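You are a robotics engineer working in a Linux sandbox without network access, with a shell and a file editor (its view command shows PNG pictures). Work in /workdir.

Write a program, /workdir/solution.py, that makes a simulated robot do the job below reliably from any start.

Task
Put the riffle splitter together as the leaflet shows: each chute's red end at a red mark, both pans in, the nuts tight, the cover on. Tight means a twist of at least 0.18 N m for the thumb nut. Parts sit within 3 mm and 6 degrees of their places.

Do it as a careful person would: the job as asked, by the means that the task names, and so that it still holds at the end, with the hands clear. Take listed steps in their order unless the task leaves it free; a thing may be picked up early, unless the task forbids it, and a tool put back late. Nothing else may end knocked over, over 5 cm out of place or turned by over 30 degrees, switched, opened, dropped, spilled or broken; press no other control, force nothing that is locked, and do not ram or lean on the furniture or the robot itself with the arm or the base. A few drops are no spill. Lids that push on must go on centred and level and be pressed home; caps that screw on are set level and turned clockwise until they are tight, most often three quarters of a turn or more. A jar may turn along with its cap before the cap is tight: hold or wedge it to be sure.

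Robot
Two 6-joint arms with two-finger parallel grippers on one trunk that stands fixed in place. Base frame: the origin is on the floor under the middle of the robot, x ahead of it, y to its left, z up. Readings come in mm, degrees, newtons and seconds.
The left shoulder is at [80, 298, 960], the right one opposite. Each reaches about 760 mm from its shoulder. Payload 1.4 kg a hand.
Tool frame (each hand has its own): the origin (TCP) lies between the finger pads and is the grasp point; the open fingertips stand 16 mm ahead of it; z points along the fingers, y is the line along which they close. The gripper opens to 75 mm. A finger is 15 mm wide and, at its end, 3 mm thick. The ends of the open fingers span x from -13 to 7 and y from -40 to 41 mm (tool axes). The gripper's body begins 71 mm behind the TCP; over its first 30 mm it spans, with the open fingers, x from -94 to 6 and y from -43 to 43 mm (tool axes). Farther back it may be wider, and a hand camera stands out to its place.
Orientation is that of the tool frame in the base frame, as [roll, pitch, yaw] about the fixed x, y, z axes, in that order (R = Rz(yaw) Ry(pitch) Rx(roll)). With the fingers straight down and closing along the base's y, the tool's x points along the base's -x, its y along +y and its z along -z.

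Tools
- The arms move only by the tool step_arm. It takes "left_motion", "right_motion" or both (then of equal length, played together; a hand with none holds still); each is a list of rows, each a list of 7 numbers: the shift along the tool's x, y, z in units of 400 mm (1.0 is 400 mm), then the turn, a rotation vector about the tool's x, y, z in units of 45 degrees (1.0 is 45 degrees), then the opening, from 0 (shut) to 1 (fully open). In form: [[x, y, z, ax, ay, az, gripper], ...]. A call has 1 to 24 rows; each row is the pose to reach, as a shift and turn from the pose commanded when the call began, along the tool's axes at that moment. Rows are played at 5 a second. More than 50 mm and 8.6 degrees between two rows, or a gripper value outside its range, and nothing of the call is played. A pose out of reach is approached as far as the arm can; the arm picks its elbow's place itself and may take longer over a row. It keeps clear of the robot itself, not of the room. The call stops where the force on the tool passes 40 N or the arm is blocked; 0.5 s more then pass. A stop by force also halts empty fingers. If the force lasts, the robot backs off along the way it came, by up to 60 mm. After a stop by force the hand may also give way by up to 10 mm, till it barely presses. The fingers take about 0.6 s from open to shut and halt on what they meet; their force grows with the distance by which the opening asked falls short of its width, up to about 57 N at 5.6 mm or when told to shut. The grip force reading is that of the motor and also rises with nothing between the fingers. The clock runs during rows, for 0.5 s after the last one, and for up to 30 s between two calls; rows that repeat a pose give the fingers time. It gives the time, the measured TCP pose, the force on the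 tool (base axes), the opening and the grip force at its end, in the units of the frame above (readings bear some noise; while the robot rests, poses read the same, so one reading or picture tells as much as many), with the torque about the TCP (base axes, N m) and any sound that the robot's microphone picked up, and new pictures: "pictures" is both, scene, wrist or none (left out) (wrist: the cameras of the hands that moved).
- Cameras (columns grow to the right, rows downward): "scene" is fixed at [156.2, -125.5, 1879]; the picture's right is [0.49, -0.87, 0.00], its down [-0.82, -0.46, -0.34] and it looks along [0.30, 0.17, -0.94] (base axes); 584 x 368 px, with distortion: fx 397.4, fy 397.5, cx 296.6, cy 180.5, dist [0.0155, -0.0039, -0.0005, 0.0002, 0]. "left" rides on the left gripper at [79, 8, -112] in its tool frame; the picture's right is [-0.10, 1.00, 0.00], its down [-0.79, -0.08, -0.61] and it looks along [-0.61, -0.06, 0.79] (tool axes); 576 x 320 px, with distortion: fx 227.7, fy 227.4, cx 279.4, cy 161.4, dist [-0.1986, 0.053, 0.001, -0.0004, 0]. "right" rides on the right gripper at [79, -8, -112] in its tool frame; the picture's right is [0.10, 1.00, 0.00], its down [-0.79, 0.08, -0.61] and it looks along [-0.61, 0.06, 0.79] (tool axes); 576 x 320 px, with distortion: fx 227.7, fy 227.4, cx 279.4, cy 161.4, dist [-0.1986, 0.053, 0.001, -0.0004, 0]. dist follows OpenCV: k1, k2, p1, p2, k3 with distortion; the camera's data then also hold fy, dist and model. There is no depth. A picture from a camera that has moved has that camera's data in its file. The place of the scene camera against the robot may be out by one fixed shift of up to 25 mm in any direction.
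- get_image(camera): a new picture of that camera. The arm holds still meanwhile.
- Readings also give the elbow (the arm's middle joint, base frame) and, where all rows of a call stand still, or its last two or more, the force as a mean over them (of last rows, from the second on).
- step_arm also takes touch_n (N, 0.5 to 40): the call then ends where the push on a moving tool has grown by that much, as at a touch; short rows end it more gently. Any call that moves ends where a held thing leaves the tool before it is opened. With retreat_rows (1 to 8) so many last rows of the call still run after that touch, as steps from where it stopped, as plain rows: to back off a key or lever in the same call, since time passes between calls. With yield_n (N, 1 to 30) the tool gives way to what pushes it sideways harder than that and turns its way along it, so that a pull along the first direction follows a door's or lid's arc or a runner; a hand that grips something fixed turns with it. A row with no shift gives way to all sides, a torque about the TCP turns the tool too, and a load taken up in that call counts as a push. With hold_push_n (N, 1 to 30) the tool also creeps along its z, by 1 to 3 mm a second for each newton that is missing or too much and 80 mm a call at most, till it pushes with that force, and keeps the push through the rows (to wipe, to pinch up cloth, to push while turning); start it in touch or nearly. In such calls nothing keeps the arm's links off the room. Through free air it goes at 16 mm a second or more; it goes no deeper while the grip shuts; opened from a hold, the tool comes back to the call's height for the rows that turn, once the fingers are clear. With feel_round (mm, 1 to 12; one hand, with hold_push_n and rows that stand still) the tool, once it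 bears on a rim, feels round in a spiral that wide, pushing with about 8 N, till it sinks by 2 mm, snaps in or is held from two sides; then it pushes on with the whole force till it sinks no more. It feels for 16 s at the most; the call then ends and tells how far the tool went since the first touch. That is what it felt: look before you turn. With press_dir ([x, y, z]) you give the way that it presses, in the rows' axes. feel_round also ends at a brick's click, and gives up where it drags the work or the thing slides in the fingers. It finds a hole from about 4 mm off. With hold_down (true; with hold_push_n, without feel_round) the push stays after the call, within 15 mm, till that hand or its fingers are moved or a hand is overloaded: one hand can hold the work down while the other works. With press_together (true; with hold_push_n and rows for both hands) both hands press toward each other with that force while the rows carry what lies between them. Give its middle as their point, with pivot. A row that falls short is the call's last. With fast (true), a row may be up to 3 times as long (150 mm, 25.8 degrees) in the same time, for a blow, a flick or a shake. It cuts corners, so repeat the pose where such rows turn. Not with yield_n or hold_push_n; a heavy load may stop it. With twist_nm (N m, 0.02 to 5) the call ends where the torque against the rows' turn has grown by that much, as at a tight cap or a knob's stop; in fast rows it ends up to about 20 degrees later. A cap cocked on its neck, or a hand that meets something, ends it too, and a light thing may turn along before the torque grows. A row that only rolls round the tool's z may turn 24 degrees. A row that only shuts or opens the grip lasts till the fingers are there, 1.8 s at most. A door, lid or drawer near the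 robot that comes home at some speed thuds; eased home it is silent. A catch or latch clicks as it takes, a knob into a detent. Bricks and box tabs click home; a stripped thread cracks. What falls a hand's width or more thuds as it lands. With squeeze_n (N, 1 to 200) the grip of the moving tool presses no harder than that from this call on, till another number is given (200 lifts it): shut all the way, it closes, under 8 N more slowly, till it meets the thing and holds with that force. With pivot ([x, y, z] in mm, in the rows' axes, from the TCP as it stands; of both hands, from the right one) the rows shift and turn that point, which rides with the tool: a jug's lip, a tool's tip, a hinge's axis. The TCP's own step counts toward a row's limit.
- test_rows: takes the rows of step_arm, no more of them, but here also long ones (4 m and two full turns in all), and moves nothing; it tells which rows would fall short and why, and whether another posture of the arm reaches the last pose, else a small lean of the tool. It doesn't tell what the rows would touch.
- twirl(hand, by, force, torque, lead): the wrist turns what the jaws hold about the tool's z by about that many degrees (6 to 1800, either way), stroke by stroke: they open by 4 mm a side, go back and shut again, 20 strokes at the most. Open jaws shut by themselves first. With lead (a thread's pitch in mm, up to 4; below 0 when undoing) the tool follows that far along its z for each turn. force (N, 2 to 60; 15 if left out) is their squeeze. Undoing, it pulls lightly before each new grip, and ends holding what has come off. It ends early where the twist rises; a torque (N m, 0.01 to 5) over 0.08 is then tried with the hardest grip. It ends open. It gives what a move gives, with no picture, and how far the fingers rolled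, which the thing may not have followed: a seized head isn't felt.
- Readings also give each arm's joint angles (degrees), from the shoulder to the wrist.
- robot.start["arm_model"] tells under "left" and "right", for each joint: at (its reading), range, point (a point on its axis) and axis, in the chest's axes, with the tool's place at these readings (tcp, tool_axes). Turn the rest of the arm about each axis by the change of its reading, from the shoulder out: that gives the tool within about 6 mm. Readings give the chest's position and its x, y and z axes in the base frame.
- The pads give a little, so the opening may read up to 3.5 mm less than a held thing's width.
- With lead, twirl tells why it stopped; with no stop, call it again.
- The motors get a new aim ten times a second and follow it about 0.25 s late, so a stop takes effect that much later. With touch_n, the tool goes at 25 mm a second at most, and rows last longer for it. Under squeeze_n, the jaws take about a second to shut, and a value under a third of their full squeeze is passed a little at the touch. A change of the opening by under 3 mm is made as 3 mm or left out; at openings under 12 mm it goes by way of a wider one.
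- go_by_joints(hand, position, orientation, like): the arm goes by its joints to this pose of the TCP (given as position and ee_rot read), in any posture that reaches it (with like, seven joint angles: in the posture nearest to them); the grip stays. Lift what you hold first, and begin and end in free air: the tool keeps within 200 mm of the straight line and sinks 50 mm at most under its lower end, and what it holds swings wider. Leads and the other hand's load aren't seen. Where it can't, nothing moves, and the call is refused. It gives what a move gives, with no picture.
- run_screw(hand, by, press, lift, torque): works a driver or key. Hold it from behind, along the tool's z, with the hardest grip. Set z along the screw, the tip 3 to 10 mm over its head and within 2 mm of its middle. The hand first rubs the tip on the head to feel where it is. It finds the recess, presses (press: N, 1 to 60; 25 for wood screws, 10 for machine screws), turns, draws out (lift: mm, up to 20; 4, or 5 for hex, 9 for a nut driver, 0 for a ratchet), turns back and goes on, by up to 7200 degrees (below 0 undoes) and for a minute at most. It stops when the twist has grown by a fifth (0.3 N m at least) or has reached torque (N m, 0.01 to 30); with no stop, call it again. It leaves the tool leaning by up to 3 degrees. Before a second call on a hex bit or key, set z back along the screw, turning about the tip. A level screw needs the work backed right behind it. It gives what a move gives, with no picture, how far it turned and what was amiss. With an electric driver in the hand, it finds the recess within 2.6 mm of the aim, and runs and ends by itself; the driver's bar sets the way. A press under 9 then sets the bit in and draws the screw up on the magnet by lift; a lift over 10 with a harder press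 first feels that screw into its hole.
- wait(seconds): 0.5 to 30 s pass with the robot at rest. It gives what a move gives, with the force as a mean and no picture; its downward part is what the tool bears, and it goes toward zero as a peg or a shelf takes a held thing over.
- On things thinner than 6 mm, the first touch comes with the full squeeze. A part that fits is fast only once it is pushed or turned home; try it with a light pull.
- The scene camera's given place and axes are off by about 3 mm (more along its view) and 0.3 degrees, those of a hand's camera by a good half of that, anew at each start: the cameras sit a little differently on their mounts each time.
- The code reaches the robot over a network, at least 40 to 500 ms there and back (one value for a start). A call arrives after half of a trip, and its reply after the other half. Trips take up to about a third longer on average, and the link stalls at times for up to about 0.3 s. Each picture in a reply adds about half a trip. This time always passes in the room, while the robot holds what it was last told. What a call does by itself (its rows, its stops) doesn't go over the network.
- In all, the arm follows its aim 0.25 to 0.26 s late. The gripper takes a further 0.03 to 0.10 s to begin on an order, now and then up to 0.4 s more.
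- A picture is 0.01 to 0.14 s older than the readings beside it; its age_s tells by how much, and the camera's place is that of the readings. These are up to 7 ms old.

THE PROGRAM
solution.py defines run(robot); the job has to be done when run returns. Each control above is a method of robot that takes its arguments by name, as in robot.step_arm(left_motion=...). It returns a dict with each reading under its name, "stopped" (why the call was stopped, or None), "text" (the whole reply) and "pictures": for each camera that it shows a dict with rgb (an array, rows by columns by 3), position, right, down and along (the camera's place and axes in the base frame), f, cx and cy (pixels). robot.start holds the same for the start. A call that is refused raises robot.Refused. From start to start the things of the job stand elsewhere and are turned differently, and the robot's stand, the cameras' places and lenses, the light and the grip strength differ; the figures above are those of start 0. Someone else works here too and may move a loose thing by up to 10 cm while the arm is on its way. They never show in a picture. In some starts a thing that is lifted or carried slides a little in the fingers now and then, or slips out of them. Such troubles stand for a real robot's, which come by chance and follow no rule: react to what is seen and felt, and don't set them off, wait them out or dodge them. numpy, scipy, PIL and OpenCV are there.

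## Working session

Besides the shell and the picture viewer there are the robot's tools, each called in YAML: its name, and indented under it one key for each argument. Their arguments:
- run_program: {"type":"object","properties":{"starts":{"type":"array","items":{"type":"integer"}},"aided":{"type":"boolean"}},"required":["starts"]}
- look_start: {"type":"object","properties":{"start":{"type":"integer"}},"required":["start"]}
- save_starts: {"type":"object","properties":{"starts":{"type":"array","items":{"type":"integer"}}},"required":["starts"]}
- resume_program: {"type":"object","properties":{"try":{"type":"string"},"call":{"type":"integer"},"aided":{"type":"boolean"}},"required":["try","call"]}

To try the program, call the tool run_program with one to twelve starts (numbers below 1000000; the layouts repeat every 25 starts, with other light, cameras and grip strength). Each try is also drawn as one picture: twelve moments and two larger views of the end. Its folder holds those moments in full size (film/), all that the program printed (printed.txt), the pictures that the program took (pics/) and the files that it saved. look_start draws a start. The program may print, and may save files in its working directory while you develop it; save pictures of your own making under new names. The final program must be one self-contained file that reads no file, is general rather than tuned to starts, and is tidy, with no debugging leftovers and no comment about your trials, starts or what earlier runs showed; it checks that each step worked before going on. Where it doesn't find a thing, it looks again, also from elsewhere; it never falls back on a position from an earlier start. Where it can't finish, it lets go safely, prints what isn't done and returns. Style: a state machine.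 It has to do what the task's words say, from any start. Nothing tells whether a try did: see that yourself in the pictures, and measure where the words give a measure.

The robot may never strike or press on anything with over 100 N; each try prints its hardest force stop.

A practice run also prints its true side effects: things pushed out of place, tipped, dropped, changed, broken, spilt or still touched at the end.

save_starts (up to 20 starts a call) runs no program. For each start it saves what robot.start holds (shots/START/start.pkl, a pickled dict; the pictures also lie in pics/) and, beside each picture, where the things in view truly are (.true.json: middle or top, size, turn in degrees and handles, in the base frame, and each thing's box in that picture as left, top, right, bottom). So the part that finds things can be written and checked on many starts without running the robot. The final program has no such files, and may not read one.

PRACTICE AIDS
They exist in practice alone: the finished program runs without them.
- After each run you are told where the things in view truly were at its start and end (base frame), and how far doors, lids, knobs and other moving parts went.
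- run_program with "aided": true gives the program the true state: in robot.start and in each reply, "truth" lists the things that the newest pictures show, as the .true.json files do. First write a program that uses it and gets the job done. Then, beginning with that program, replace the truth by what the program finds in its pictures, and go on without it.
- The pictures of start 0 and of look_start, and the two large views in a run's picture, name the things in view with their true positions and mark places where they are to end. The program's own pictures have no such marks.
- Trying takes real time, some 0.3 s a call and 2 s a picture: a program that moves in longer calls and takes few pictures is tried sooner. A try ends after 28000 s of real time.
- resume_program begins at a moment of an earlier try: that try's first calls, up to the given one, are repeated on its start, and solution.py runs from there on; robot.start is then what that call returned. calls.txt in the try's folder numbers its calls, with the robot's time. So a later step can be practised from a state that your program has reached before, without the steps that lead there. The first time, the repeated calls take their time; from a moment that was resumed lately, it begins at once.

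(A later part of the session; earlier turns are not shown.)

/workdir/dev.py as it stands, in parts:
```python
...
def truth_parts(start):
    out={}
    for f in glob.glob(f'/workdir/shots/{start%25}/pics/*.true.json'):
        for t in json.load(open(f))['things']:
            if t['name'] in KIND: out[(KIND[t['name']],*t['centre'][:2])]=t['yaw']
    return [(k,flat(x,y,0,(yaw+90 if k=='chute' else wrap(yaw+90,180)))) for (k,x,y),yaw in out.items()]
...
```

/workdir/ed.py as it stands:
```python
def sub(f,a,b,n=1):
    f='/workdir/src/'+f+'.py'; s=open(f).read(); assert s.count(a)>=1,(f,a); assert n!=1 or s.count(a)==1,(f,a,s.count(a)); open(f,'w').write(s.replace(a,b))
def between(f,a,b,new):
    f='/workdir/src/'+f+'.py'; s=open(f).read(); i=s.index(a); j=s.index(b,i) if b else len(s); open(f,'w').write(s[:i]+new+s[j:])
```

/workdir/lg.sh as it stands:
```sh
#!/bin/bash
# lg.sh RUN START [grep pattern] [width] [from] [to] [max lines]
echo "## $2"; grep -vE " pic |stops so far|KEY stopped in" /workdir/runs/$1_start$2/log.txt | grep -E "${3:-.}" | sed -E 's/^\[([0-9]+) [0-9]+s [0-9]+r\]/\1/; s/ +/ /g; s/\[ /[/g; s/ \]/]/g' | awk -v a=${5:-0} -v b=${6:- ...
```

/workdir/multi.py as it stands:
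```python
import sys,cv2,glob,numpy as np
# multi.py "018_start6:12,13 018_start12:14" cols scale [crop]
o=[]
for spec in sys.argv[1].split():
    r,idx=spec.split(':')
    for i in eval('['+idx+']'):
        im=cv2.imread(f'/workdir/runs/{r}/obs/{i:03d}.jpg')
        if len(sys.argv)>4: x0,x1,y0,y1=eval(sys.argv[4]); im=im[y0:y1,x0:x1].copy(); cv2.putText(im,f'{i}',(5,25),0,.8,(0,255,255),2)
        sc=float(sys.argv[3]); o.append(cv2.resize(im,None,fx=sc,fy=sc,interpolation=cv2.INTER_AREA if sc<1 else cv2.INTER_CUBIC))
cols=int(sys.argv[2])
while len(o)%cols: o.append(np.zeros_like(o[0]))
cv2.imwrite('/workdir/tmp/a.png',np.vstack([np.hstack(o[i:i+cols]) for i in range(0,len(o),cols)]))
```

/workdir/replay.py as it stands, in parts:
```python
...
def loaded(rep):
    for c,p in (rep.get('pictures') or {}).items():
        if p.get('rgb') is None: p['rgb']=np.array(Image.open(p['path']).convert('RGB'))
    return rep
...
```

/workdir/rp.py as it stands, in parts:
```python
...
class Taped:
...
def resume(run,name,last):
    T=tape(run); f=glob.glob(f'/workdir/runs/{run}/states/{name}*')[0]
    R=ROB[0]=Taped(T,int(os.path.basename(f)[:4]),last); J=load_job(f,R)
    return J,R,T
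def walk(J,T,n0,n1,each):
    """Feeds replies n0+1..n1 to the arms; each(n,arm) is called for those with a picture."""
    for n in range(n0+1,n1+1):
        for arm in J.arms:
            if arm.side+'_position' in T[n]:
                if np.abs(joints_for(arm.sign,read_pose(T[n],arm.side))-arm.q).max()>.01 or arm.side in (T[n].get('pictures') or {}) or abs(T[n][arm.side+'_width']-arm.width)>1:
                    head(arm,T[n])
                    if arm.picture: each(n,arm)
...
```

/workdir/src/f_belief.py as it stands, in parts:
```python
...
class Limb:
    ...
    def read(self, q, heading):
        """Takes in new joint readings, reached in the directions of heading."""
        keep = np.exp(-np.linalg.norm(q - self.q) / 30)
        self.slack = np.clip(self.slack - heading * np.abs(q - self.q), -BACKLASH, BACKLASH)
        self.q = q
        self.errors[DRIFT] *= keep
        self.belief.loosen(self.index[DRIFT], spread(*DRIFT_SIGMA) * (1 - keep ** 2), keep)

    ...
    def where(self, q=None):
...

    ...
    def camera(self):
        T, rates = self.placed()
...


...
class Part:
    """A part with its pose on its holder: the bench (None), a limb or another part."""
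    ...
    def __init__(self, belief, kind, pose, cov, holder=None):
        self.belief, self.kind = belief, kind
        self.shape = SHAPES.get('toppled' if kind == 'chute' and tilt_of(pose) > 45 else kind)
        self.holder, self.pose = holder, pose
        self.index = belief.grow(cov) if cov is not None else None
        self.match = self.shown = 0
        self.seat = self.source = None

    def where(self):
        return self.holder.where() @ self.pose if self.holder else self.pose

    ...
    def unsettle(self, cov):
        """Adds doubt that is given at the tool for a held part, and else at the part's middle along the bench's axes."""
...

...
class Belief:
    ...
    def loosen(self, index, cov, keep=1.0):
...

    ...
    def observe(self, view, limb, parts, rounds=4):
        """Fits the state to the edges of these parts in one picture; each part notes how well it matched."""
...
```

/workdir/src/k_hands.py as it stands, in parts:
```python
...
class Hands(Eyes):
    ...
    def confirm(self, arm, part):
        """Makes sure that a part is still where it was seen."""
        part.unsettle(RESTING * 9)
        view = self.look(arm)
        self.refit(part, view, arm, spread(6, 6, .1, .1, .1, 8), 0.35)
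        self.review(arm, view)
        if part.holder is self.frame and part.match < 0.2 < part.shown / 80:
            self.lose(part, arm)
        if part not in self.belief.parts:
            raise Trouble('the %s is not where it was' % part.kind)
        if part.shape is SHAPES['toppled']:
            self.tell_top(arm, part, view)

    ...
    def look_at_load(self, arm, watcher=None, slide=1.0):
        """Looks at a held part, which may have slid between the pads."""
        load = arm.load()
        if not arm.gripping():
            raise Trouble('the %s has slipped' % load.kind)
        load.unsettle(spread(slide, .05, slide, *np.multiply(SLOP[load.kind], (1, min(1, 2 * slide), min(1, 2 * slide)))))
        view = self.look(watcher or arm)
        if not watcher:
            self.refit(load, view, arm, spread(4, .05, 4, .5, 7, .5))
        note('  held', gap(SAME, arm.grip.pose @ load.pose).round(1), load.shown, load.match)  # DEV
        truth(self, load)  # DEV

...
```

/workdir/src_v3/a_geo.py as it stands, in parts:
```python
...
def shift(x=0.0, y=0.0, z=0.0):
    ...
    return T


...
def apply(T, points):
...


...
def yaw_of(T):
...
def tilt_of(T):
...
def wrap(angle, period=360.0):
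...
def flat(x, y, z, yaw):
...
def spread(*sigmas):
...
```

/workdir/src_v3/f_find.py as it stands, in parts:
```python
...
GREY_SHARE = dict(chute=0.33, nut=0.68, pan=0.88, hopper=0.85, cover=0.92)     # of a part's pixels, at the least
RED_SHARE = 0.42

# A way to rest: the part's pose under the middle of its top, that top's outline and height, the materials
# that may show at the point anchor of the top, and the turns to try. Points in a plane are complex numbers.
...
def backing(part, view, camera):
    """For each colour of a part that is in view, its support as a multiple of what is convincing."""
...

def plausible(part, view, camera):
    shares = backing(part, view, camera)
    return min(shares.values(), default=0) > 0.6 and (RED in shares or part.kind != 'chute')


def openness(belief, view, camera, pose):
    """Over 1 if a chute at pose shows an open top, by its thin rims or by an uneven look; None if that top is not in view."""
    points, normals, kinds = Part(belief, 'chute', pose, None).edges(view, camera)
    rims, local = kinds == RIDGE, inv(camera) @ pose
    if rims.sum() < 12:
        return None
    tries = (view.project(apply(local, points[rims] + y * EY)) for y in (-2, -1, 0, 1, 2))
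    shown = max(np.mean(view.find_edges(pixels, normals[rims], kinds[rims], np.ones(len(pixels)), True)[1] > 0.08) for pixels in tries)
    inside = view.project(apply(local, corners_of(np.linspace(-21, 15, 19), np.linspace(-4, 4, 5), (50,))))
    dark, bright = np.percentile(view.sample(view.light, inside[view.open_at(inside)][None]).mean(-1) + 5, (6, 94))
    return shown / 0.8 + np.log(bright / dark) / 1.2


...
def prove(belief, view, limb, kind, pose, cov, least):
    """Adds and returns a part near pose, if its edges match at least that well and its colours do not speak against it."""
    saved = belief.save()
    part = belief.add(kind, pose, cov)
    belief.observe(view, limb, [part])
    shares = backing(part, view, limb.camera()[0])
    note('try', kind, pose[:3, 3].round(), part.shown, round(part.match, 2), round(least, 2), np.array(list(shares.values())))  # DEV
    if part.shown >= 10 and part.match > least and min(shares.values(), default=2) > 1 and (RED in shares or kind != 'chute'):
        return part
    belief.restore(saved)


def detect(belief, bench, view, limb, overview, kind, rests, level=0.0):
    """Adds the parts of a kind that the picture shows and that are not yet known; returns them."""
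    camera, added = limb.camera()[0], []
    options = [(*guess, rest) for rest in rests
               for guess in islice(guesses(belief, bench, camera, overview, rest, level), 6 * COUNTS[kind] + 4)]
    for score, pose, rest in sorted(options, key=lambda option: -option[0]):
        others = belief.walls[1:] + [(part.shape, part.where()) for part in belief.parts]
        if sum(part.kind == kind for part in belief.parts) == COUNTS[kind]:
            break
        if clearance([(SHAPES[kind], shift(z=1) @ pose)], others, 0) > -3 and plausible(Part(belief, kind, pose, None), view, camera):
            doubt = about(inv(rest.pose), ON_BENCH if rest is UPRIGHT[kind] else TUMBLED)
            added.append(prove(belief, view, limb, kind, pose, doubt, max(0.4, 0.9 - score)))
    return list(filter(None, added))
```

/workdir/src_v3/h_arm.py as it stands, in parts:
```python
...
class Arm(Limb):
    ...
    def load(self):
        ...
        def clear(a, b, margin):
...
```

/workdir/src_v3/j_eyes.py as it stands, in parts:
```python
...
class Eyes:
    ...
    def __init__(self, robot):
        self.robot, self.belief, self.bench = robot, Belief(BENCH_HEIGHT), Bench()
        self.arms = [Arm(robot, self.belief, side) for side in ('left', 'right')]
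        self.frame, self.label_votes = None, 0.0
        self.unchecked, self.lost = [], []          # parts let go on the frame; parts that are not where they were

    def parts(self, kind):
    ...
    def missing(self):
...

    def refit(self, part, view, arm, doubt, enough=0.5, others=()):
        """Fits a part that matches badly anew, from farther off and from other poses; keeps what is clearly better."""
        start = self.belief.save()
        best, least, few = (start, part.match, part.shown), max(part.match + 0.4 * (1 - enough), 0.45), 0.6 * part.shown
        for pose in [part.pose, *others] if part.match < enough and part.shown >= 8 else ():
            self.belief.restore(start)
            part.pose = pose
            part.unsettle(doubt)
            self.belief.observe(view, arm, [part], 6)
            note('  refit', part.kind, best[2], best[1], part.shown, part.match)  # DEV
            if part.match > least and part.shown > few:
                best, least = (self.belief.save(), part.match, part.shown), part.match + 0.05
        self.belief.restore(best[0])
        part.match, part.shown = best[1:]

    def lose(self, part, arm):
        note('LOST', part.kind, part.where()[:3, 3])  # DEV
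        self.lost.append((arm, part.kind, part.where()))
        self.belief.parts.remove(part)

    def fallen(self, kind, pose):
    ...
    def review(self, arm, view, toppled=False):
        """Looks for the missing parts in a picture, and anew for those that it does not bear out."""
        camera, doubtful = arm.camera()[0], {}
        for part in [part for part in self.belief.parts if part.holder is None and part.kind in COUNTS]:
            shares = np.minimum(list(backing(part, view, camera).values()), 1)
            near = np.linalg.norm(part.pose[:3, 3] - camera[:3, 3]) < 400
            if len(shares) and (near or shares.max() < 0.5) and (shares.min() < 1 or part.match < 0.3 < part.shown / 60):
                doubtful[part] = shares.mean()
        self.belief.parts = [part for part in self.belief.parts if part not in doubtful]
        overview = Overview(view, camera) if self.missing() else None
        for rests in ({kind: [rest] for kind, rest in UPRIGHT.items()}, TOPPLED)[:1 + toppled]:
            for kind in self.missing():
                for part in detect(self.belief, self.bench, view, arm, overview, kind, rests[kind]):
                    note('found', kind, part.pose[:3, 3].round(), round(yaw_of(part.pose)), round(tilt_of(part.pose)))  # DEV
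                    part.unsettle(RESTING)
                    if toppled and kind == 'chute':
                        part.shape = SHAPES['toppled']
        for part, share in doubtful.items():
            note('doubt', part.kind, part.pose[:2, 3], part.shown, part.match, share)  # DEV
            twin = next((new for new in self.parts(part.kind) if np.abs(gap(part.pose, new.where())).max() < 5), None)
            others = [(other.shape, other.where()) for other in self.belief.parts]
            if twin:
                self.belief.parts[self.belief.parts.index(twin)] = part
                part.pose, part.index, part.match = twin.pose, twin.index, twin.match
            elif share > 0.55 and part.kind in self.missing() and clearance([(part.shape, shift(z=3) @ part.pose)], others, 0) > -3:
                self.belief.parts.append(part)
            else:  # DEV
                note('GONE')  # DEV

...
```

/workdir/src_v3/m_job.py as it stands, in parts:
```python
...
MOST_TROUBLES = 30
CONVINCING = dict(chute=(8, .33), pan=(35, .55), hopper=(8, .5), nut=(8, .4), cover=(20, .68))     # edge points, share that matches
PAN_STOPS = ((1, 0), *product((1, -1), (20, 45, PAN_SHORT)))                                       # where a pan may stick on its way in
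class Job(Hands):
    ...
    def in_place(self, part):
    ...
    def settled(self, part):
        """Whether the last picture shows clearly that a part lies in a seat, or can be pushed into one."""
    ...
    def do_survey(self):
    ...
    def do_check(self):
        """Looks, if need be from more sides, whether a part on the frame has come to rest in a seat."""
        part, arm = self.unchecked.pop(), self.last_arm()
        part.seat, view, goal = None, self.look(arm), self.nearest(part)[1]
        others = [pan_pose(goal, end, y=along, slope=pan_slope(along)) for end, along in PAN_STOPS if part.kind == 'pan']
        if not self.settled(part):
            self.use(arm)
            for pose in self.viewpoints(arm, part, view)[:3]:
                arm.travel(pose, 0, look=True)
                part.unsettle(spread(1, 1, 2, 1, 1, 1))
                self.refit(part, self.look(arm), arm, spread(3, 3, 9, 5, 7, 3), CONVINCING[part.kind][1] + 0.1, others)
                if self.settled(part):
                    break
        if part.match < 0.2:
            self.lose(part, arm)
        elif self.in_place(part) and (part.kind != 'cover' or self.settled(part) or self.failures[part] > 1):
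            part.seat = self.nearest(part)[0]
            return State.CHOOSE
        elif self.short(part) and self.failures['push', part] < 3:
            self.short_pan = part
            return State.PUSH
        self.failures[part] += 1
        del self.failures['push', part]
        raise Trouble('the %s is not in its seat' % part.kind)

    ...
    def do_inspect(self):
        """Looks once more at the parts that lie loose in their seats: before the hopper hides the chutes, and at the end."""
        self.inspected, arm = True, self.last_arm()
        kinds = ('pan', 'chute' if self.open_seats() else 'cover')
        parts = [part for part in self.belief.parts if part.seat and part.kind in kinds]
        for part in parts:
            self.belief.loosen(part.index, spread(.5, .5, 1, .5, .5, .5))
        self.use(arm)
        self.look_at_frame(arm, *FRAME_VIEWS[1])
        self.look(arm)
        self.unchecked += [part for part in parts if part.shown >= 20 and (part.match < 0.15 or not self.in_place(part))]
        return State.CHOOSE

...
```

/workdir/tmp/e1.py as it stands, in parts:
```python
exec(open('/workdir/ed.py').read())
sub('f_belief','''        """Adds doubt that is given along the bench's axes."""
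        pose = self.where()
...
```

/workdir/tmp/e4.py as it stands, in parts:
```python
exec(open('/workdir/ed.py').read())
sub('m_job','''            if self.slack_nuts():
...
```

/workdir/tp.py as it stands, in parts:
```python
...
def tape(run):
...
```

```bash
cd /workdir; python - <<'E'
exec(open('/workdir/ed.py').read())
sub('f_find',"RED_SHARE = 0.42\n","RED_SHARE = 0.42\nDOUBTFUL = dict(chute=0.3, nut=0.3, pan=0.72, hopper=0.4, cover=0.55)          # shares of a part's edge points that match\n")
sub('f_find',"max(0.4, 0.9 - score)","max(0.4, 0.9 - score, DOUBTFUL[kind])")
sub('j_eyes',"(shares.min() < 1 or part.match < 0.3 < part.shown / 60)","(shares.min() < 1 or part.shown > 18 and part.match < DOUBTFUL[part.kind])")
sub('j_eyes',"self.frame, self.label_votes = None, 0.0","self.frame, self.label_votes, self.losses = None, 0.0, Counter()")
sub('j_eyes',"        self.lost.append((arm, part.kind, part.where()))\n","        self.lost.append((arm, part.kind, part.where()))\n        self.losses[part.kind] += 1\n")
sub('j_eyes',"def refit(self, part, view, arm, doubt, enough=0.5, others=()):","def refit(self, part, view, arm, doubt, enough, others=()):")
sub('k_hands',"""        self.refit(part, view, arm, spread(6, 6, .1, .1, .1, 8), 0.35)
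        self.review(arm, view)
        if part.holder is self.frame and part.match < 0.2 < part.shown / 80:
            self.lose(part, arm)
""","""        self.refit(part, view, arm, spread(6, 6, .1, .1, .1, 8), DOUBTFUL[part.kind] + 0.05)
        self.review(arm, view)
        strict = part.shown > 60 and not part.holder and self.losses[part.kind] < 3
        if part in self.belief.parts and part.shown > 16 and part.match < DOUBTFUL[part.kind] / (1 if strict else 2):
            self.lose(part, arm)
""")
sub('k_hands',"self.refit(load, view, arm, spread(4, .05, 4, .5, 7, .5))","self.refit(load, view, arm, spread(4, .05, 4, .5, 7, .5), max(0.5, DOUBTFUL[load.kind]))")
sub('m_job',"pan=(35, .55)","pan=(30, .75)")
sub('m_job',"(part.kind != 'cover' or self.settled(part) or self.failures[part] > 1)","(part.kind not in ('pan', 'cover') or self.settled(part) or self.failures[part] > 1)")
sub('m_job',"(part.match < 0.15 or not self.in_place(part))","(part.match < DOUBTFUL[part.kind] / 2 or not self.in_place(part))")
E
cat > t56.py <<'E'
exec(open('/workdir/rp.py').read())
lines=[]
def note(*a): lines.append(a)
for run in sys.argv[1:]:
    T=tape(run); log=open(f'runs/{run}/log.txt').read().splitlines(); st=int(run.split('start')[1])
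    n0=int([l for l in log if '== CHOOSE' in l or '== SEARCH' in l][0][1:].split()[0])
    R=ROB[0]=Taped(T,0,n0); R.start=loaded(T[0]); J=Job(R); lines.clear(); t=time.time()
    try: J.do_survey()
    except End: print('end early')
    tp=truth_parts(st); F=[P for k,P in tp if k=='frame'][0]; errs=[]
    for p in J.belief.parts:
        if p.kind in ('pan','hopper','cover'):
            w=F@inv(J.frame.where())@p.where(); P=min((P for k,P in tp if k==p.kind),key=lambda P:np.linalg.norm((P-w)[:2,3]))
            errs.append(f'{p.kind[0]}:{np.linalg.norm((P-w)[:2,3]):.0f}/{wrap(yaw_of(w)-yaw_of(P),180):.0f}')
    print(run,'missing',J.missing(),*errs,[(l[3],l[4]) for l in lines if l[0]=='try' and l[1]=='pan'],'doubts',[(l[1],l[3],round(l[4],2)) for l in lines if l[0]=='doubt' and l[1]!='chute'],round(time.time()-t))
E
ls runs | grep -E "^0(1[5-9]|20)" | tr '\n' ' '
(python t56.py $(ls runs | grep ^021) > tmp/o1.txt 2>&1 & python t56.py $(ls runs | grep -E "^0(18|19|20)") > tmp/o2.txt 2>&1; wait); cat tmp/o1.txt tmp/o2.txt | cut -c1-220
```

```text
015_start0 015_start22 015_start4 015_start7 016_start0 016_start1 016_start10 016_start2 016_start22 016_start3 016_start4 016_start5 016_start6 016_start7 016_start8 016_start9 017_start11 017_start12 017_start14 017_start15 017_start16 017_start17 017_start18 017_start19 017_start20 017_start21 017_start23 017_start24 018_start0 018_start12 018_start19 018_start3 018_start6 019_start0 020_start3 021_start100 missing [] h:4/0 c:3/1 p:4/-0 p:3/0 [(50, 0.58), (53, 0.43), (53, 0.43), (70, 0.89), (53, 0.55), (40, 0.97), (65, 1.0)] doubts [('pan', 65, 0.65)] 28
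021_start101 missing [] h:4/0 c:3/1 p:3/1 p:1/0 [(56, 0.62), (60, 0.47), (46, 0.46), (30, 0.67), (60, 0.43), (33, 0.73), (50, 0.6), (66, 1.0), (60, 0.78), (53, 0.94)] doubts [] 20
021_start102 missing [] h:1/0 c:3/-2 p:4/-0 p:4/-0 [(45, 0.71), (54, 0.46), (54, 0.46), (49, 0.57), (53, 0.55), (61, 0.84), (52, 0.5), (37, 1.0)] doubts [('cover', 63, 0.46)] 28
021_start104 missing [] h:2/1 c:2/0 p:5/0 p:4/-0 [(51, 0.43), (28, 0.93), (51, 0.43), (60, 0.4), (72, 1.0)] doubts [] 25
021_start105 missing [] h:4/0 c:3/1 p:4/-1 p:4/-0 [(58, 0.43), (60, 0.45), (60, 0.32), (74, 0.93), (60, 0.95)] doubts [] 27
021_start106 missing [] h:2/0 c:2/0 p:4/-0 p:5/1 [(41, 0.34), (58, 0.41), (58, 0.41), (48, 0.65), (31, 0.97), (66, 0.97)] doubts [] 17
021_start107 missing [] h:3/-0 c:2/-0 p:3/-1 p:3/-0 [(51, 0.69), (50, 0.48), (48, 0.48), (55, 0.64), (38, 0.76), (34, 1.0), (58, 0.52), (42, 0.45), (58, 0.52), (69, 0.93)] doubts [] 17
021_start108 missing [] h:2/-0 c:1/0 p:3/-1 p:3/-1 [(36, 0.53), (30, 0.4), (45, 0.73), (49, 0.53), (53, 0.43), (45, 0.64), (60, 0.33), (74, 0.96), (82, 0.54), (80, 0.59), (74, 0.93)] doubts [] 20
021_start110 missing [] h:1/-0 c:1/-1 p:2/-1 p:3/-1 [(47, 0.38), (53, 0.55), (60, 0.47), (58, 0.47), (58, 0.43), (50, 0.64), (60, 0.47), (52, 1.0), (66, 0.68), (59, 0.95)] doubts [] 18
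021_start114 missing [] h:2/1 c:2/0 p:3/-0 p:4/0 [(60, 0.43), (44, 0.41), (50, 0.58), (58, 0.4), (35, 0.94), (72, 0.99)] doubts [] 19
021_start123 missing [] h:2/-0 c:2/1 p:7/-2 p:2/4 [(52, 0.62), (41, 0.76), (46, 0.65), (48, 0.62), (51, 0.51), (60, 0.47), (60, 0.37), (62, 1.0), (40, 1.0), (37, 0.92)] doubts [('pan', 35, 0.46)] 23
021_start124 missing [] h:2/0 c:1/-0 p:3/0 p:4/-0 [(61, 0.62), (60, 0.43), (60, 0.47), (80, 1.0), (62, 0.79), (63, 1.0)] doubts [] 30
018_start0 missing [] h:3/0 c:3/1 p:4/1 p:3/0 [(48, 0.62), (58, 0.41), (58, 0.41), (70, 0.94), (53, 0.55), (38, 0.97)] doubts [] 27
018_start12 missing [] h:3/0 c:3/1 p:5/-0 p:5/-0 [(61, 0.59), (61, 0.57), (51, 1.0), (64, 0.94)] doubts [] 18
018_start19 missing [] h:3/1 c:1/1 p:3/1 p:3/-3 [(60, 0.47), (60, 0.5), (77, 1.0), (64, 0.44), (64, 0.44), (52, 0.79)] doubts [] 26
018_start3 missing [] h:3/0 c:2/0 p:1/0 p:0/0 [(50, 0.24), (54, 0.2), (58, 0.41), (46, 0.61), (58, 0.41), (60, 0.43), (60, 0.43), (32, 1.0), (60, 0.4), (70, 0.9)] doubts [] 33
018_start6 missing [] h:2/0 c:2/-0 p:3/-1 p:3/0 [(58, 0.41), (58, 0.41), (20, 1.0), (66, 0.36), (53, 0.43), (47, 0.62), (31, 0.97), (64, 0.98)] doubts [] 27
Traceback (most recent call last):
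  File "/workdir/t56.py", line 6, in <module>
    n0=int([l for l in log if '== CHOOSE' in l or '== SEARCH' in l][0][1:].split()[0])
           ~~~~~~~~~~~~~~~~~~~~~~~~~~~~~~~~~~~~~~~~~~~~~~~~~~~~~~~~^^^
IndexError: list index out of range
```

```bash
cd /workdir; ./lg.sh 022 104 "MOVE|TROUBLE|LOST|found|missing|openness|==  ?SEARCH|GONE|take" 130 60 230 60; head -c 600 runs/022_start104/calls.txt; ls runs/022_start104
```

```text
## 104
61 take [1.3 -0.7 0.6 -0.9 -1.2 0.3] width 3.3 133 0.81
85 MOVE chute [549. 413. 0.] left to [517. 390.] cost 1.7 lean 10 along 0.0
93 take [-0. -0.1 -0.5 0.1 0.2 0.] width 13.2 71 0.65
95 TROUBLE the left arm stopped: stopped in row 16 (left hand): the held thing left the tool; the commanded pose is now the measur
96 LOST chute [516.1 396.54 85.85]
96 == SEARCH
103 found chute [431. 470. 0.] -76 0
103 GONE
118 missing ['chute']
118 MOVE pan [744. 307. -0.] left to near pan cost 3.5 lean 52 along 0.0
127 take [12.4 -1.4 -1.7 0.8 2.6 -1.] width 2.6 134 0.75
1 0.3 s get_image
2 2.2 s step_arm
3 5.0 s step_arm
4 8.2 s step_arm
5 11.8 s step_arm
6 17.6 s step_arm
7 21.8 s step_arm
8 25.9 s step_arm
9 30.3 s step_arm
10 34.8 s step_arm
11 39.6 s step_arm
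12 43.5 s step_arm
13 48.0 s step_arm
14 51.3 s step_arm
15 56.5 s step_arm
16 60.4 s step_arm
17 69.5 s step_arm
18 73.0 s step_arm
19 75.7 s step_arm
20 77.4 s step_arm
21 78.6 s step_arm
22 80.8 s step_arm
23 89.1 s step_arm
24 92.6 s step_arm
25 94.2 s step_arm
26 97.2 s step_arm
27 99.4 s step_arm
28 101.2 s step_arm
29 102.7 s step_arm
30 103.9 s step_arm
31 105.1 s step_arm
32 107.2 s step_armcalls.txt
film
film.png
log.txt
obs
pics
printed.txt
solution.py
state.pkl
states
tape.pkl
```

```bash
cd /workdir; ./lg.sh 022 104 "pic|try|doubt|found|GONE" 170 94 106 60; grep -n "pic" runs/022_start104/log.txt | awk '$1 ~ /\[(9[6-9]|10[0-3])/' | cut -c1-40
```

```text
## 104
97 doubt chute [432.35 464.67] 18 0.61 0.87
98 doubt chute [432.36 464.6] 13 0.31 0.82
103 try chute [432. 469. 0.] 40 0.5 0.4 [2.73 2.06]
103 found chute [431. 470. 0.] -76 0
103 doubt chute [432.41 464.5] 39 0.51 0.9
103 GONE
238:[97 347s 555r] pic 54 look_at fr:91/
240:[98 352s 561r] pic 55 look_at fr:115
242:[99 359s 568r] pic 56 look_at ch:21/
243:[100 365s 574r] pic 57 look_at fr:21
244:[101 370s 580r] pic 58 look_at pa:11
245:[102 375s 585r] pic 59 look_at fr:13
246:[103 380s 591r] pic 60 look_at fr:18
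```

```bash
cd /workdir; python multi.py "022_start104:53,54,55,56" 2 0.6; python - <<'E'
exec(open('/workdir/replay.py').read())
T=tape('022_start104')
for n in (94,97,98,99):
    t=T[n].get('truth'); t=t['things'] if isinstance(t,dict) else t
    print(n,[(x['centre'],x['yaw'],x['tilt']) for x in t or [] if x['name']=='chute' and (x['tilt']>5 or x['centre'][2]>770)])
E
```

```text
94 [([536.0, 414.0, 802.0], 149.0, 0)]
97 [([580.0, 440.0, 747.0], -74.0, 90)]
98 [([580.0, 440.0, 747.0], -74.0, 90)]
99 [([580.0, 440.0, 747.0], -74.0, 90)]
```

View /workdir/tmp/a.png

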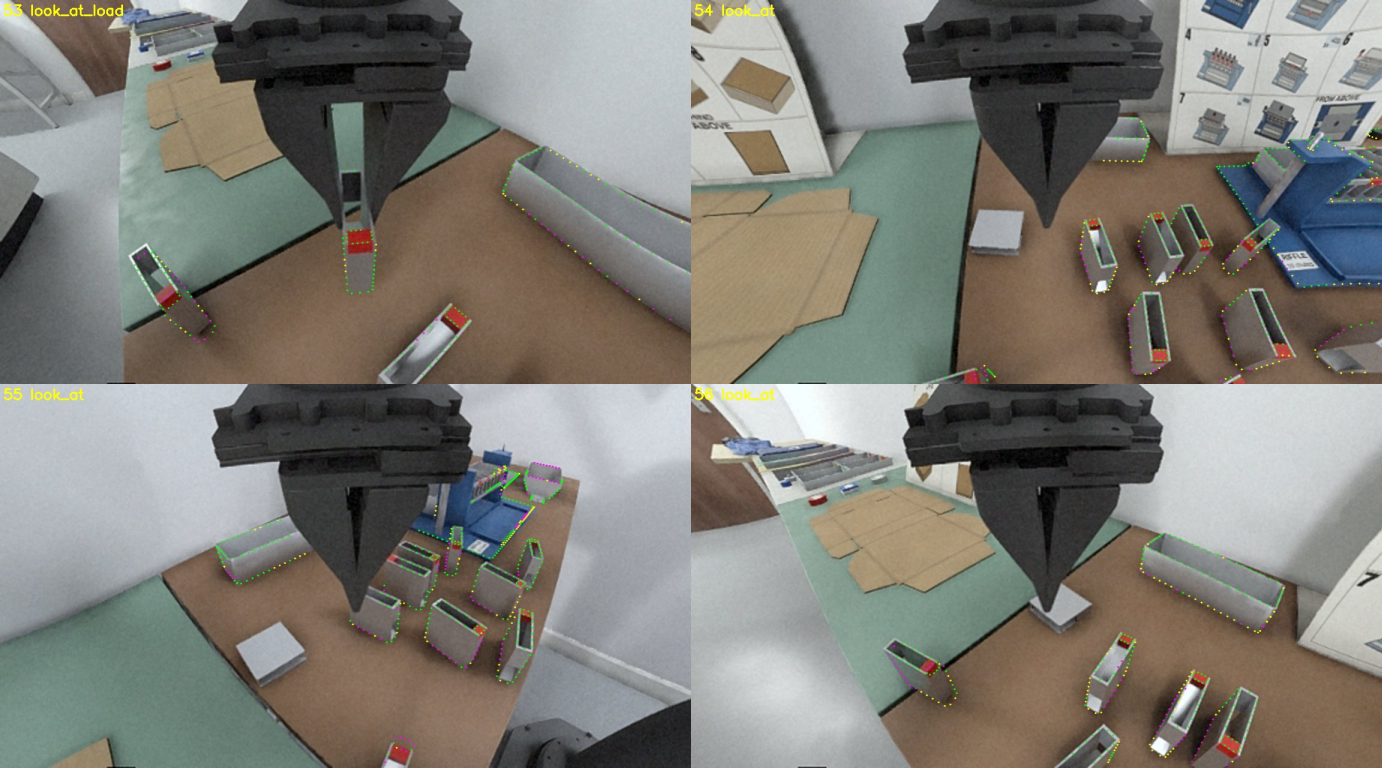

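```bash
cd /workdir; python - <<'E'
exec(open('/workdir/ed.py').read())
sub('f_find',"""def plausible(part, view, camera):
    shares = backing(part, view, camera)
    return min(shares.values(), default=0) > 0.6 and (RED in shares or part.kind != 'chute')
""","""def evidence(part, view, camera, unseen):
    \"\"\"Over 1 if the colours bear a part out. A chute has to show its red, or else lie toppled and show much grey.\"\"\"
    shares = backing(part, view, camera)
    if part.kind == 'chute' and RED not in shares:
        return shares.get(STEEL, 0) / 2 * (part.shape is SHAPES['toppled'])
    return min(shares.values(), default=unseen)
""")
sub('f_find',"""    shares = backing(part, view, limb.camera()[0])
    note('try', kind, pose[:3, 3].round(), part.shown, round(part.match, 2), round(least, 2), np.array(list(shares.values())))  # DEV
    if part.shown >= 10 and part.match > least and min(shares.values(), default=2) > 1 and (RED in shares or kind != 'chute'):
""","""    note('try', kind, pose[:3, 3].round(), part.shown, round(part.match, 2), round(least, 2), np.array(list(backing(part, view, limb.camera()[0]).values())), round(tilt_of(pose)))  # DEV
    if part.shown >= 10 and part.match > least and evidence(part, view, limb.camera()[0], 2) > 1:
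""")
sub('f_find',"plausible(Part(belief, kind, pose, None), view, camera):","evidence(Part(belief, kind, pose, None), view, camera, 0) > 0.6:")
sub('f_find',"def openness(","""def tell_corner(chute, view, camera):
    \"\"\"Turns a toppled chute so that its red corner is where red has shown, or else where the cameras have not seen.\"\"\"
    poses = [chute.pose @ shift(z=25) @ ry(90 * quarter) @ shift(z=-25) for quarter in range(4)]
    for quarter, chute.pose in enumerate(poses):
        chute.votes[quarter] += np.clip(backing(chute, view, camera).get(RED, 0.6) - 0.6, -0.3, 1)
    best = chute.votes.argmax()
    chute.pose, chute.votes = poses[best], np.roll(chute.votes, -best)
    if best:
        chute.put(None, chute.pose, 0)
        chute.unsettle(TUMBLED)


def openness(""")
sub('f_belief',"        self.seat = self.source = None\n","        self.seat = self.source = None\n        self.votes = np.zeros(4)                    # for each corner of a toppled chute, that it is the red one\n")
sub('j_eyes',"""            shares = np.minimum(list(backing(part, view, camera).values()), 1)
""","""            if part.shape is SHAPES['toppled'] and part.match > 0.3:
                tell_corner(part, view, camera)
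            shares = np.minimum(list(backing(part, view, camera).values()), 1)
""")
sub('j_eyes',"""                    if toppled and kind == 'chute':
                        part.shape = SHAPES['toppled']
""","""                    if kind == 'chute' and (toppled or self.losses[kind]):
                        part.shape = SHAPES['toppled']
                        tell_corner(part, view, camera)
""")
E
grep -n "plausible" src/*.py t*.py | head; for s in 100 101 102 104 105 106 107 108 110 114 123 124; do ./lg.sh 021 $s "LOST|left the tool|slipped" 110 0 2000 6; done; cat tp.py | head -40
```

```text
## 100
## 101
209 STOPPED stopped in row 8 (right hand): the held thing left the tool; the commanded pose is now the
209 TROUBLE the right arm stopped: stopped in row 8 (right hand): the held thing left the tool; the commanded 
210 LOST chute [402.79 -97.61 107.95]
## 102
## 104
1215 LOST chute [609.21 181.97 -0.15]
## 105
## 106
## 107
449 STOPPED stopped in row 20 (left hand): the held thing left the tool; the commanded pose is now the
449 TROUBLE the left arm stopped: stopped in row 20 (left hand): the held thing left the tool; the commanded p
450 STOPPED stopped in row 1 (left hand): the held thing left the tool; the commanded pose is now the 
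450 TROUBLE the left arm stopped: stopped in row 1 (left hand): the held thing left the tool; the commanded po
## 108
293 STOPPED stopped in row 6 (left hand): the held thing left the tool; the commanded pose is now the 
293 TROUBLE the left arm stopped: stopped in row 6 (left hand): the held thing left the tool; the commanded po
294 LOST chute [402.76 197.52 35.07]
## 110
352 STOPPED stopped in row 6 (left hand): the held thing left the tool; the commanded pose is now the 
352 TROUBLE the left arm stopped: stopped in row 6 (left hand): the held thing left the tool; the commanded po
353 LOST chute [600.19 120.85 45.5]
## 114
611 STOPPED stopped in row 16 (right hand): the held thing left the tool; the commanded pose is now th
611 TROUBLE the right arm stopped: stopped in row 16 (right hand): the held thing left the tool; the commanded
936 STOPPED stopped in row 22 (right hand): the held thing left the tool; the commanded pose is now th
936 TROUBLE the right arm stopped: stopped in row 22 (right hand): the held thing left the tool; the commanded
1007 STOPPED stopped in row 22 (right hand): the held thing left the tool; the commanded pose is now th
1007 TROUBLE the right arm stopped: stopped in row 22 (right hand): the held thing left the tool; the commande
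## 123
627 STOPPED stopped in row 18 (right hand): the held thing left the tool; the commanded pose is now th
627 TROUBLE the right arm stopped: stopped in row 18 (right hand): the held thing left the tool; the commanded
640 STOPPED stopped in row 18 (right hand): the held thing left the tool; the commanded pose is now th
640 TROUBLE the right arm stopped: stopped in row 18 (right hand): the held thing left the tool; the commanded
670 STOPPED stopped in row 16 (right hand): the held thing left the tool; the commanded pose is now th
670 TROUBLE the right arm stopped: stopped in row 16 (right hand): the held thing left the tool; the commanded
## 124
961 LOST cover [551.68 -260.79 9.26]
import sys,pickle,numpy as np
np.set_printoptions(precision=1,suppress=True,linewidth=200)
def tape(run):
    T=[];f=open(f'/workdir/runs/{run}/tape.pkl','rb')
    while True:
        try:T.append(pickle.load(f))
        except EOFError:return T
if __name__=='__main__':
    T=tape(sys.argv[1]); s=sys.argv[2]
    for n in range(int(sys.argv[3]),int(sys.argv[4])+1):
        r=T[n]
        if s+'_position' in r: print(n,r['clock'],r[s+'_position'],r[s+'_joint angles'],r[s+'_contact_force'],r[s+'_width'],(r['stopped'] or '')[:60])
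```

```bash
cd /workdir; cat > t57.py <<'E'
exec(open('/workdir/rp.py').read())
lines=[]
def note(*a): lines.append(a)
def show(J,n):
    tr=[(l[2][:2].tolist(),l[3],l[4],l[6].round(1).tolist(),l[7]) for l in lines if l[0]=='try' and l[1]=='chute']
    top=[(p.where()[:3,3].round().tolist(),'red',apply(p.where(),(22,0,47)).round().tolist(),round(tilt_of(p.where())),p.votes.round(1).tolist(),round(p.match,2)) for p in J.parts('chute') if p.shape is SHAPES['toppled']]
    print(n,'tries',tr[:4],'\n     top',top,[l[0] for l in lines if l[0]=='GONE']); lines.clear()
def play(J,T,n0,n1):
    def each(n,arm):
        view=arm.view(); J.belief.observe(view,arm,J.belief.parts); J.review(arm,view,True); show(J,n)
    walk(J,T,n0,n1,each)
if sys.argv[1]=='real':
    for run,name in (('021_start101','0210_SEARCH'),('021_start108','0294_SEARCH'),('021_start110','0353_SEARCH')):
        print(run); J,R,T=resume(run,name,0)
        for p in J.belief.parts: p.votes=np.zeros(4)
        J.losses=Counter(chute=1); play(J,T,int(name[:4]),int(name[:4])+5)
else:
    T=tape('022_start104'); R=ROB[0]=Taped(T,0,16); R.start=loaded(T[0]); J=Job(R); J.do_survey(); lines.clear()
    for k,at in (('chute',(549,413)),('pan',(620,250))): J.belief.parts.remove(min(J.parts(k),key=lambda p:np.linalg.norm(p.pose[:2,3]-at)))
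    J.belief.add('pan',J.frame.pose@flat(BAY_X,0,PLATE_TOP,0),ON_BENCH); J.belief.loosen(J.frame.index,spread(3,3,0,0,0,2))
    walk(J,T,16,96,lambda n,a:None); play(J,T,96,108)
E
(python t57.py real > tmp/o1.txt 2>&1 & python t57.py 104 > tmp/o2.txt 2>&1; wait); cat tmp/o1.txt tmp/o2.txt | cut -c1-250; ./lg.sh 021 107 "==|MOVE|TROUBLE|held|LOST" 120 440 470 20
```

```text
021_start101
211 tries [([373.0, -218.0], 42, 0.33, [1.6, 0.8], 0), ([364.0, -277.0], 33, 0.39, [3.0, 1.4], 90), ([393.0, -236.0], 26, 0.19, [2.8], 90), ([358.0, -243.0], 31, 0.13, [2.8], 90)] 
     top [] []
212 tries [([371.0, -198.0], 39, 0.21, [1.2, 1.0], 0), ([364.0, -278.0], 29, 0.28, [3.0, 1.4], 90), ([393.0, -237.0], 23, 0.22, [2.7], 90), ([348.0, -234.0], 26, 0.23, [2.3], 90)] 
     top [] []
213 tries [] 
     top [] []
215 tries [([394.0, -273.0], 13, 0.77, [2.5], 90)] 
     top [([361.0, -273.0, 7.0], 'red', [373.0, -222.0, 7.0], 91, [1.0, 0.0, 0.0, -0.3], 0.77)] []
021_start108
295 tries [([402.0, 196.0], 49, 0.55, [2.7, 2.3], 0)] 
     top [([401.0, 195.0, -0.0], 'red', [379.0, 194.0, 47.0], 0, [1.0, -0.3, 0.0, -0.3], 0.55)] []
296 tries [] 
     top [([402.0, 196.0, -0.0], 'red', [380.0, 195.0, 47.0], 0, [2.0, -0.3, 0.0, -0.6], 0.82)] []
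298 tries [] 
     top [([401.0, 196.0, -0.0], 'red', [379.0, 195.0, 47.0], 0, [3.0, -0.3, 0.0, -0.9], 0.78)] []
021_start110
354 tries [([593.0, 122.0], 48, 0.67, [2.8, 2.2], 0)] 
     top [([594.0, 122.0, 0.0], 'red', [576.0, 109.0, 47.0], 0, [1.0, -0.3, 0.0, -0.3], 0.67)] []
355 tries [] 
     top [([593.0, 122.0, 0.0], 'red', [575.0, 109.0, 47.0], 0, [2.0, -0.3, 0.0, -0.6], 0.49)] []
357 tries [] 
     top [([593.0, 122.0, -0.0], 'red', [575.0, 110.0, 47.0], 0, [2.4, -0.3, 0.0, -0.9], 0.48)] []
97 tries [([571.0, 444.0], 32, 0.94, [2.9], 90), ([443.0, 469.0], 31, 0.06, [2.1], 90), ([493.0, 469.0], 28, 0.04, [2.1], 90), ([468.0, 472.0], 36, 0.28, [3.0], 90)] 
     top [([570.0, 443.0, 7.0], 'red', [620.0, 457.0, 7.0], 90, [0.0, -0.3, -0.3, 0.0], 0.94)] []
98 tries [([382.0, 284.0], 25, 0.12, [2.7], 90), ([382.0, 269.0], 26, 0.12, [2.6], 90), ([380.0, 257.0], 25, 0.08, [2.5], 90), ([380.0, 244.0], 27, 0.07, [2.5], 90)] 
     top [([570.0, 441.0, 7.0], 'red', [620.0, 456.0, 7.0], 90, [0.0, -0.6, -0.6, 0.0], 1.0)] []
99 tries [] 
     top [([570.0, 441.0, 7.0], 'red', [619.0, 455.0, 7.0], 90, [0.0, -0.9, -0.9, -0.3], 0.96)] []
100 tries [] 
     top [([569.0, 441.0, 7.0], 'red', [619.0, 455.0, 7.0], 90, [0.0, -0.9, -0.9, -0.3], 0.0)] []
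101 tries [] 
     top [([569.0, 441.0, 7.0], 'red', [619.0, 455.0, 7.0], 90, [0.0, -0.9, -0.9, -0.3], 0.0)] []
102 tries [] 
     top [([569.0, 441.0, 7.0], 'red', [619.0, 455.0, 7.0], 90, [0.0, -0.9, -0.9, -0.3], 0.0)] []
103 tries [([434.0, 469.0], 40, 0.5, [2.7, 2.1], 0)] 
     top [([569.0, 441.0, 7.0], 'red', [619.0, 455.0, 7.0], 90, [0.0, -1.2, -1.2, -0.3], 0.95)] []
104 tries [] 
     top [([569.0, 441.0, 7.0], 'red', [619.0, 455.0, 7.0], 90, [0.0, -1.2, -1.2, -0.3], 0.0)] []
105 tries [] 
     top [([569.0, 441.0, 7.0], 'red', [619.0, 455.0, 7.0], 90, [0.0, -1.5, -1.5, -0.6], 0.94)] []
106 tries [] 
     top [([569.0, 441.0, 7.0], 'red', [619.0, 455.0, 7.0], 90, [0.0, -1.8, -1.8, -0.6], 0.91)] []
107 tries [] 
     top [([569.0, 441.0, 7.0], 'red', [618.0, 455.0, 7.0], 90, [0.0, -1.8, -1.8, -0.6], 0.0)] []
108 tries [] 
     top [([568.0, 441.0, 7.0], 'red', [618.0, 455.0, 7.0], 90, [0.0, -2.1, -2.1, -0.9], 0.54)] []
## 107
449 STOPPED stopped in row 20 (left hand): the held thing left the tool; the commanded pose is now the
449 TROUBLE the left arm stopped: stopped in row 20 (left hand): the held thing left the tool; the commanded pose is now
449 == RECOVER
450 STOPPED stopped in row 1 (left hand): the held thing left the tool; the commanded pose is now the 
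450 TROUBLE the left arm stopped: stopped in row 1 (left hand): the held thing left the tool; the commanded pose is now 
450 == RECOVER
451 == CHOOSE
451 == CHECK
452 == CHOOSE
452 == TIGHTEN
```

```bash
cd /workdir; ./lg.sh 021 107 "." 130 440 452 22; ./lg.sh 021 101 "pic|MOVE|found|TROUBLE" 110 205 225 14
```

```text
## 107
444 twist 18 118.0 0.08 17.9 [12.9 0.9 -6. -0.1 2. -0.7]
449 STOPPED stopped in row 20 (left hand): the held thing left the tool; the commanded pose is now the
449 TROUBLE the left arm stopped: stopped in row 20 (left hand): the held thing left the tool; the commanded pose is now the measu
449 == RECOVER
450 STOPPED stopped in row 1 (left hand): the held thing left the tool; the commanded pose is now the 
450 TROUBLE the left arm stopped: stopped in row 1 (left hand): the held thing left the tool; the commanded pose is now the measur
450 == RECOVER
451 == CHOOSE
451 == CHECK
452 seat left nut [-0. -0. -5.6 0.3 1.7 -0.] 36 0.83
452 seat left nut [-0. -0. -5.6 0.3 1.7 -0.] 36 0.83
452 == CHOOSE
452 == TIGHTEN
452 strokes left 32 -10 -100
## 101
209 TROUBLE the right arm stopped: stopped in row 8 (right hand): the held thing left the tool; the commanded 
219 found chute [588. 127. -0.] -180 0
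220 found chute [613. 112. 0.] 179 0
```

```bash
cd /workdir; grep -E "^\[(20[5-9]|21[0-6]) " runs/021_start101/log.txt | grep " pic " | cut -c1-40; N=$(grep -E "^\[(208|209|211|212|215) " runs/021_start101/log.txt | grep " pic " | awk '{print $5}' | tr '\n' ',' | sed 's/,$//'); python multi.py "021_start101:$N" 2 0.6
```

```text
[206 643s 1334r] pic 82 take fr:99/0.65 
[208 648s 1342r] pic 83 look_at_load fr:
[211 658s 1357r] pic 84 look_at fr:192/0
[212 665s 1367r] pic 85 look_at fr:175/0
[213 674s 1380r] pic 86 look_at fr:183/0
[215 686s 1396r] pic 87 look_at fr:149/0
[216 692s 1405r] pic 88 look_at 
```

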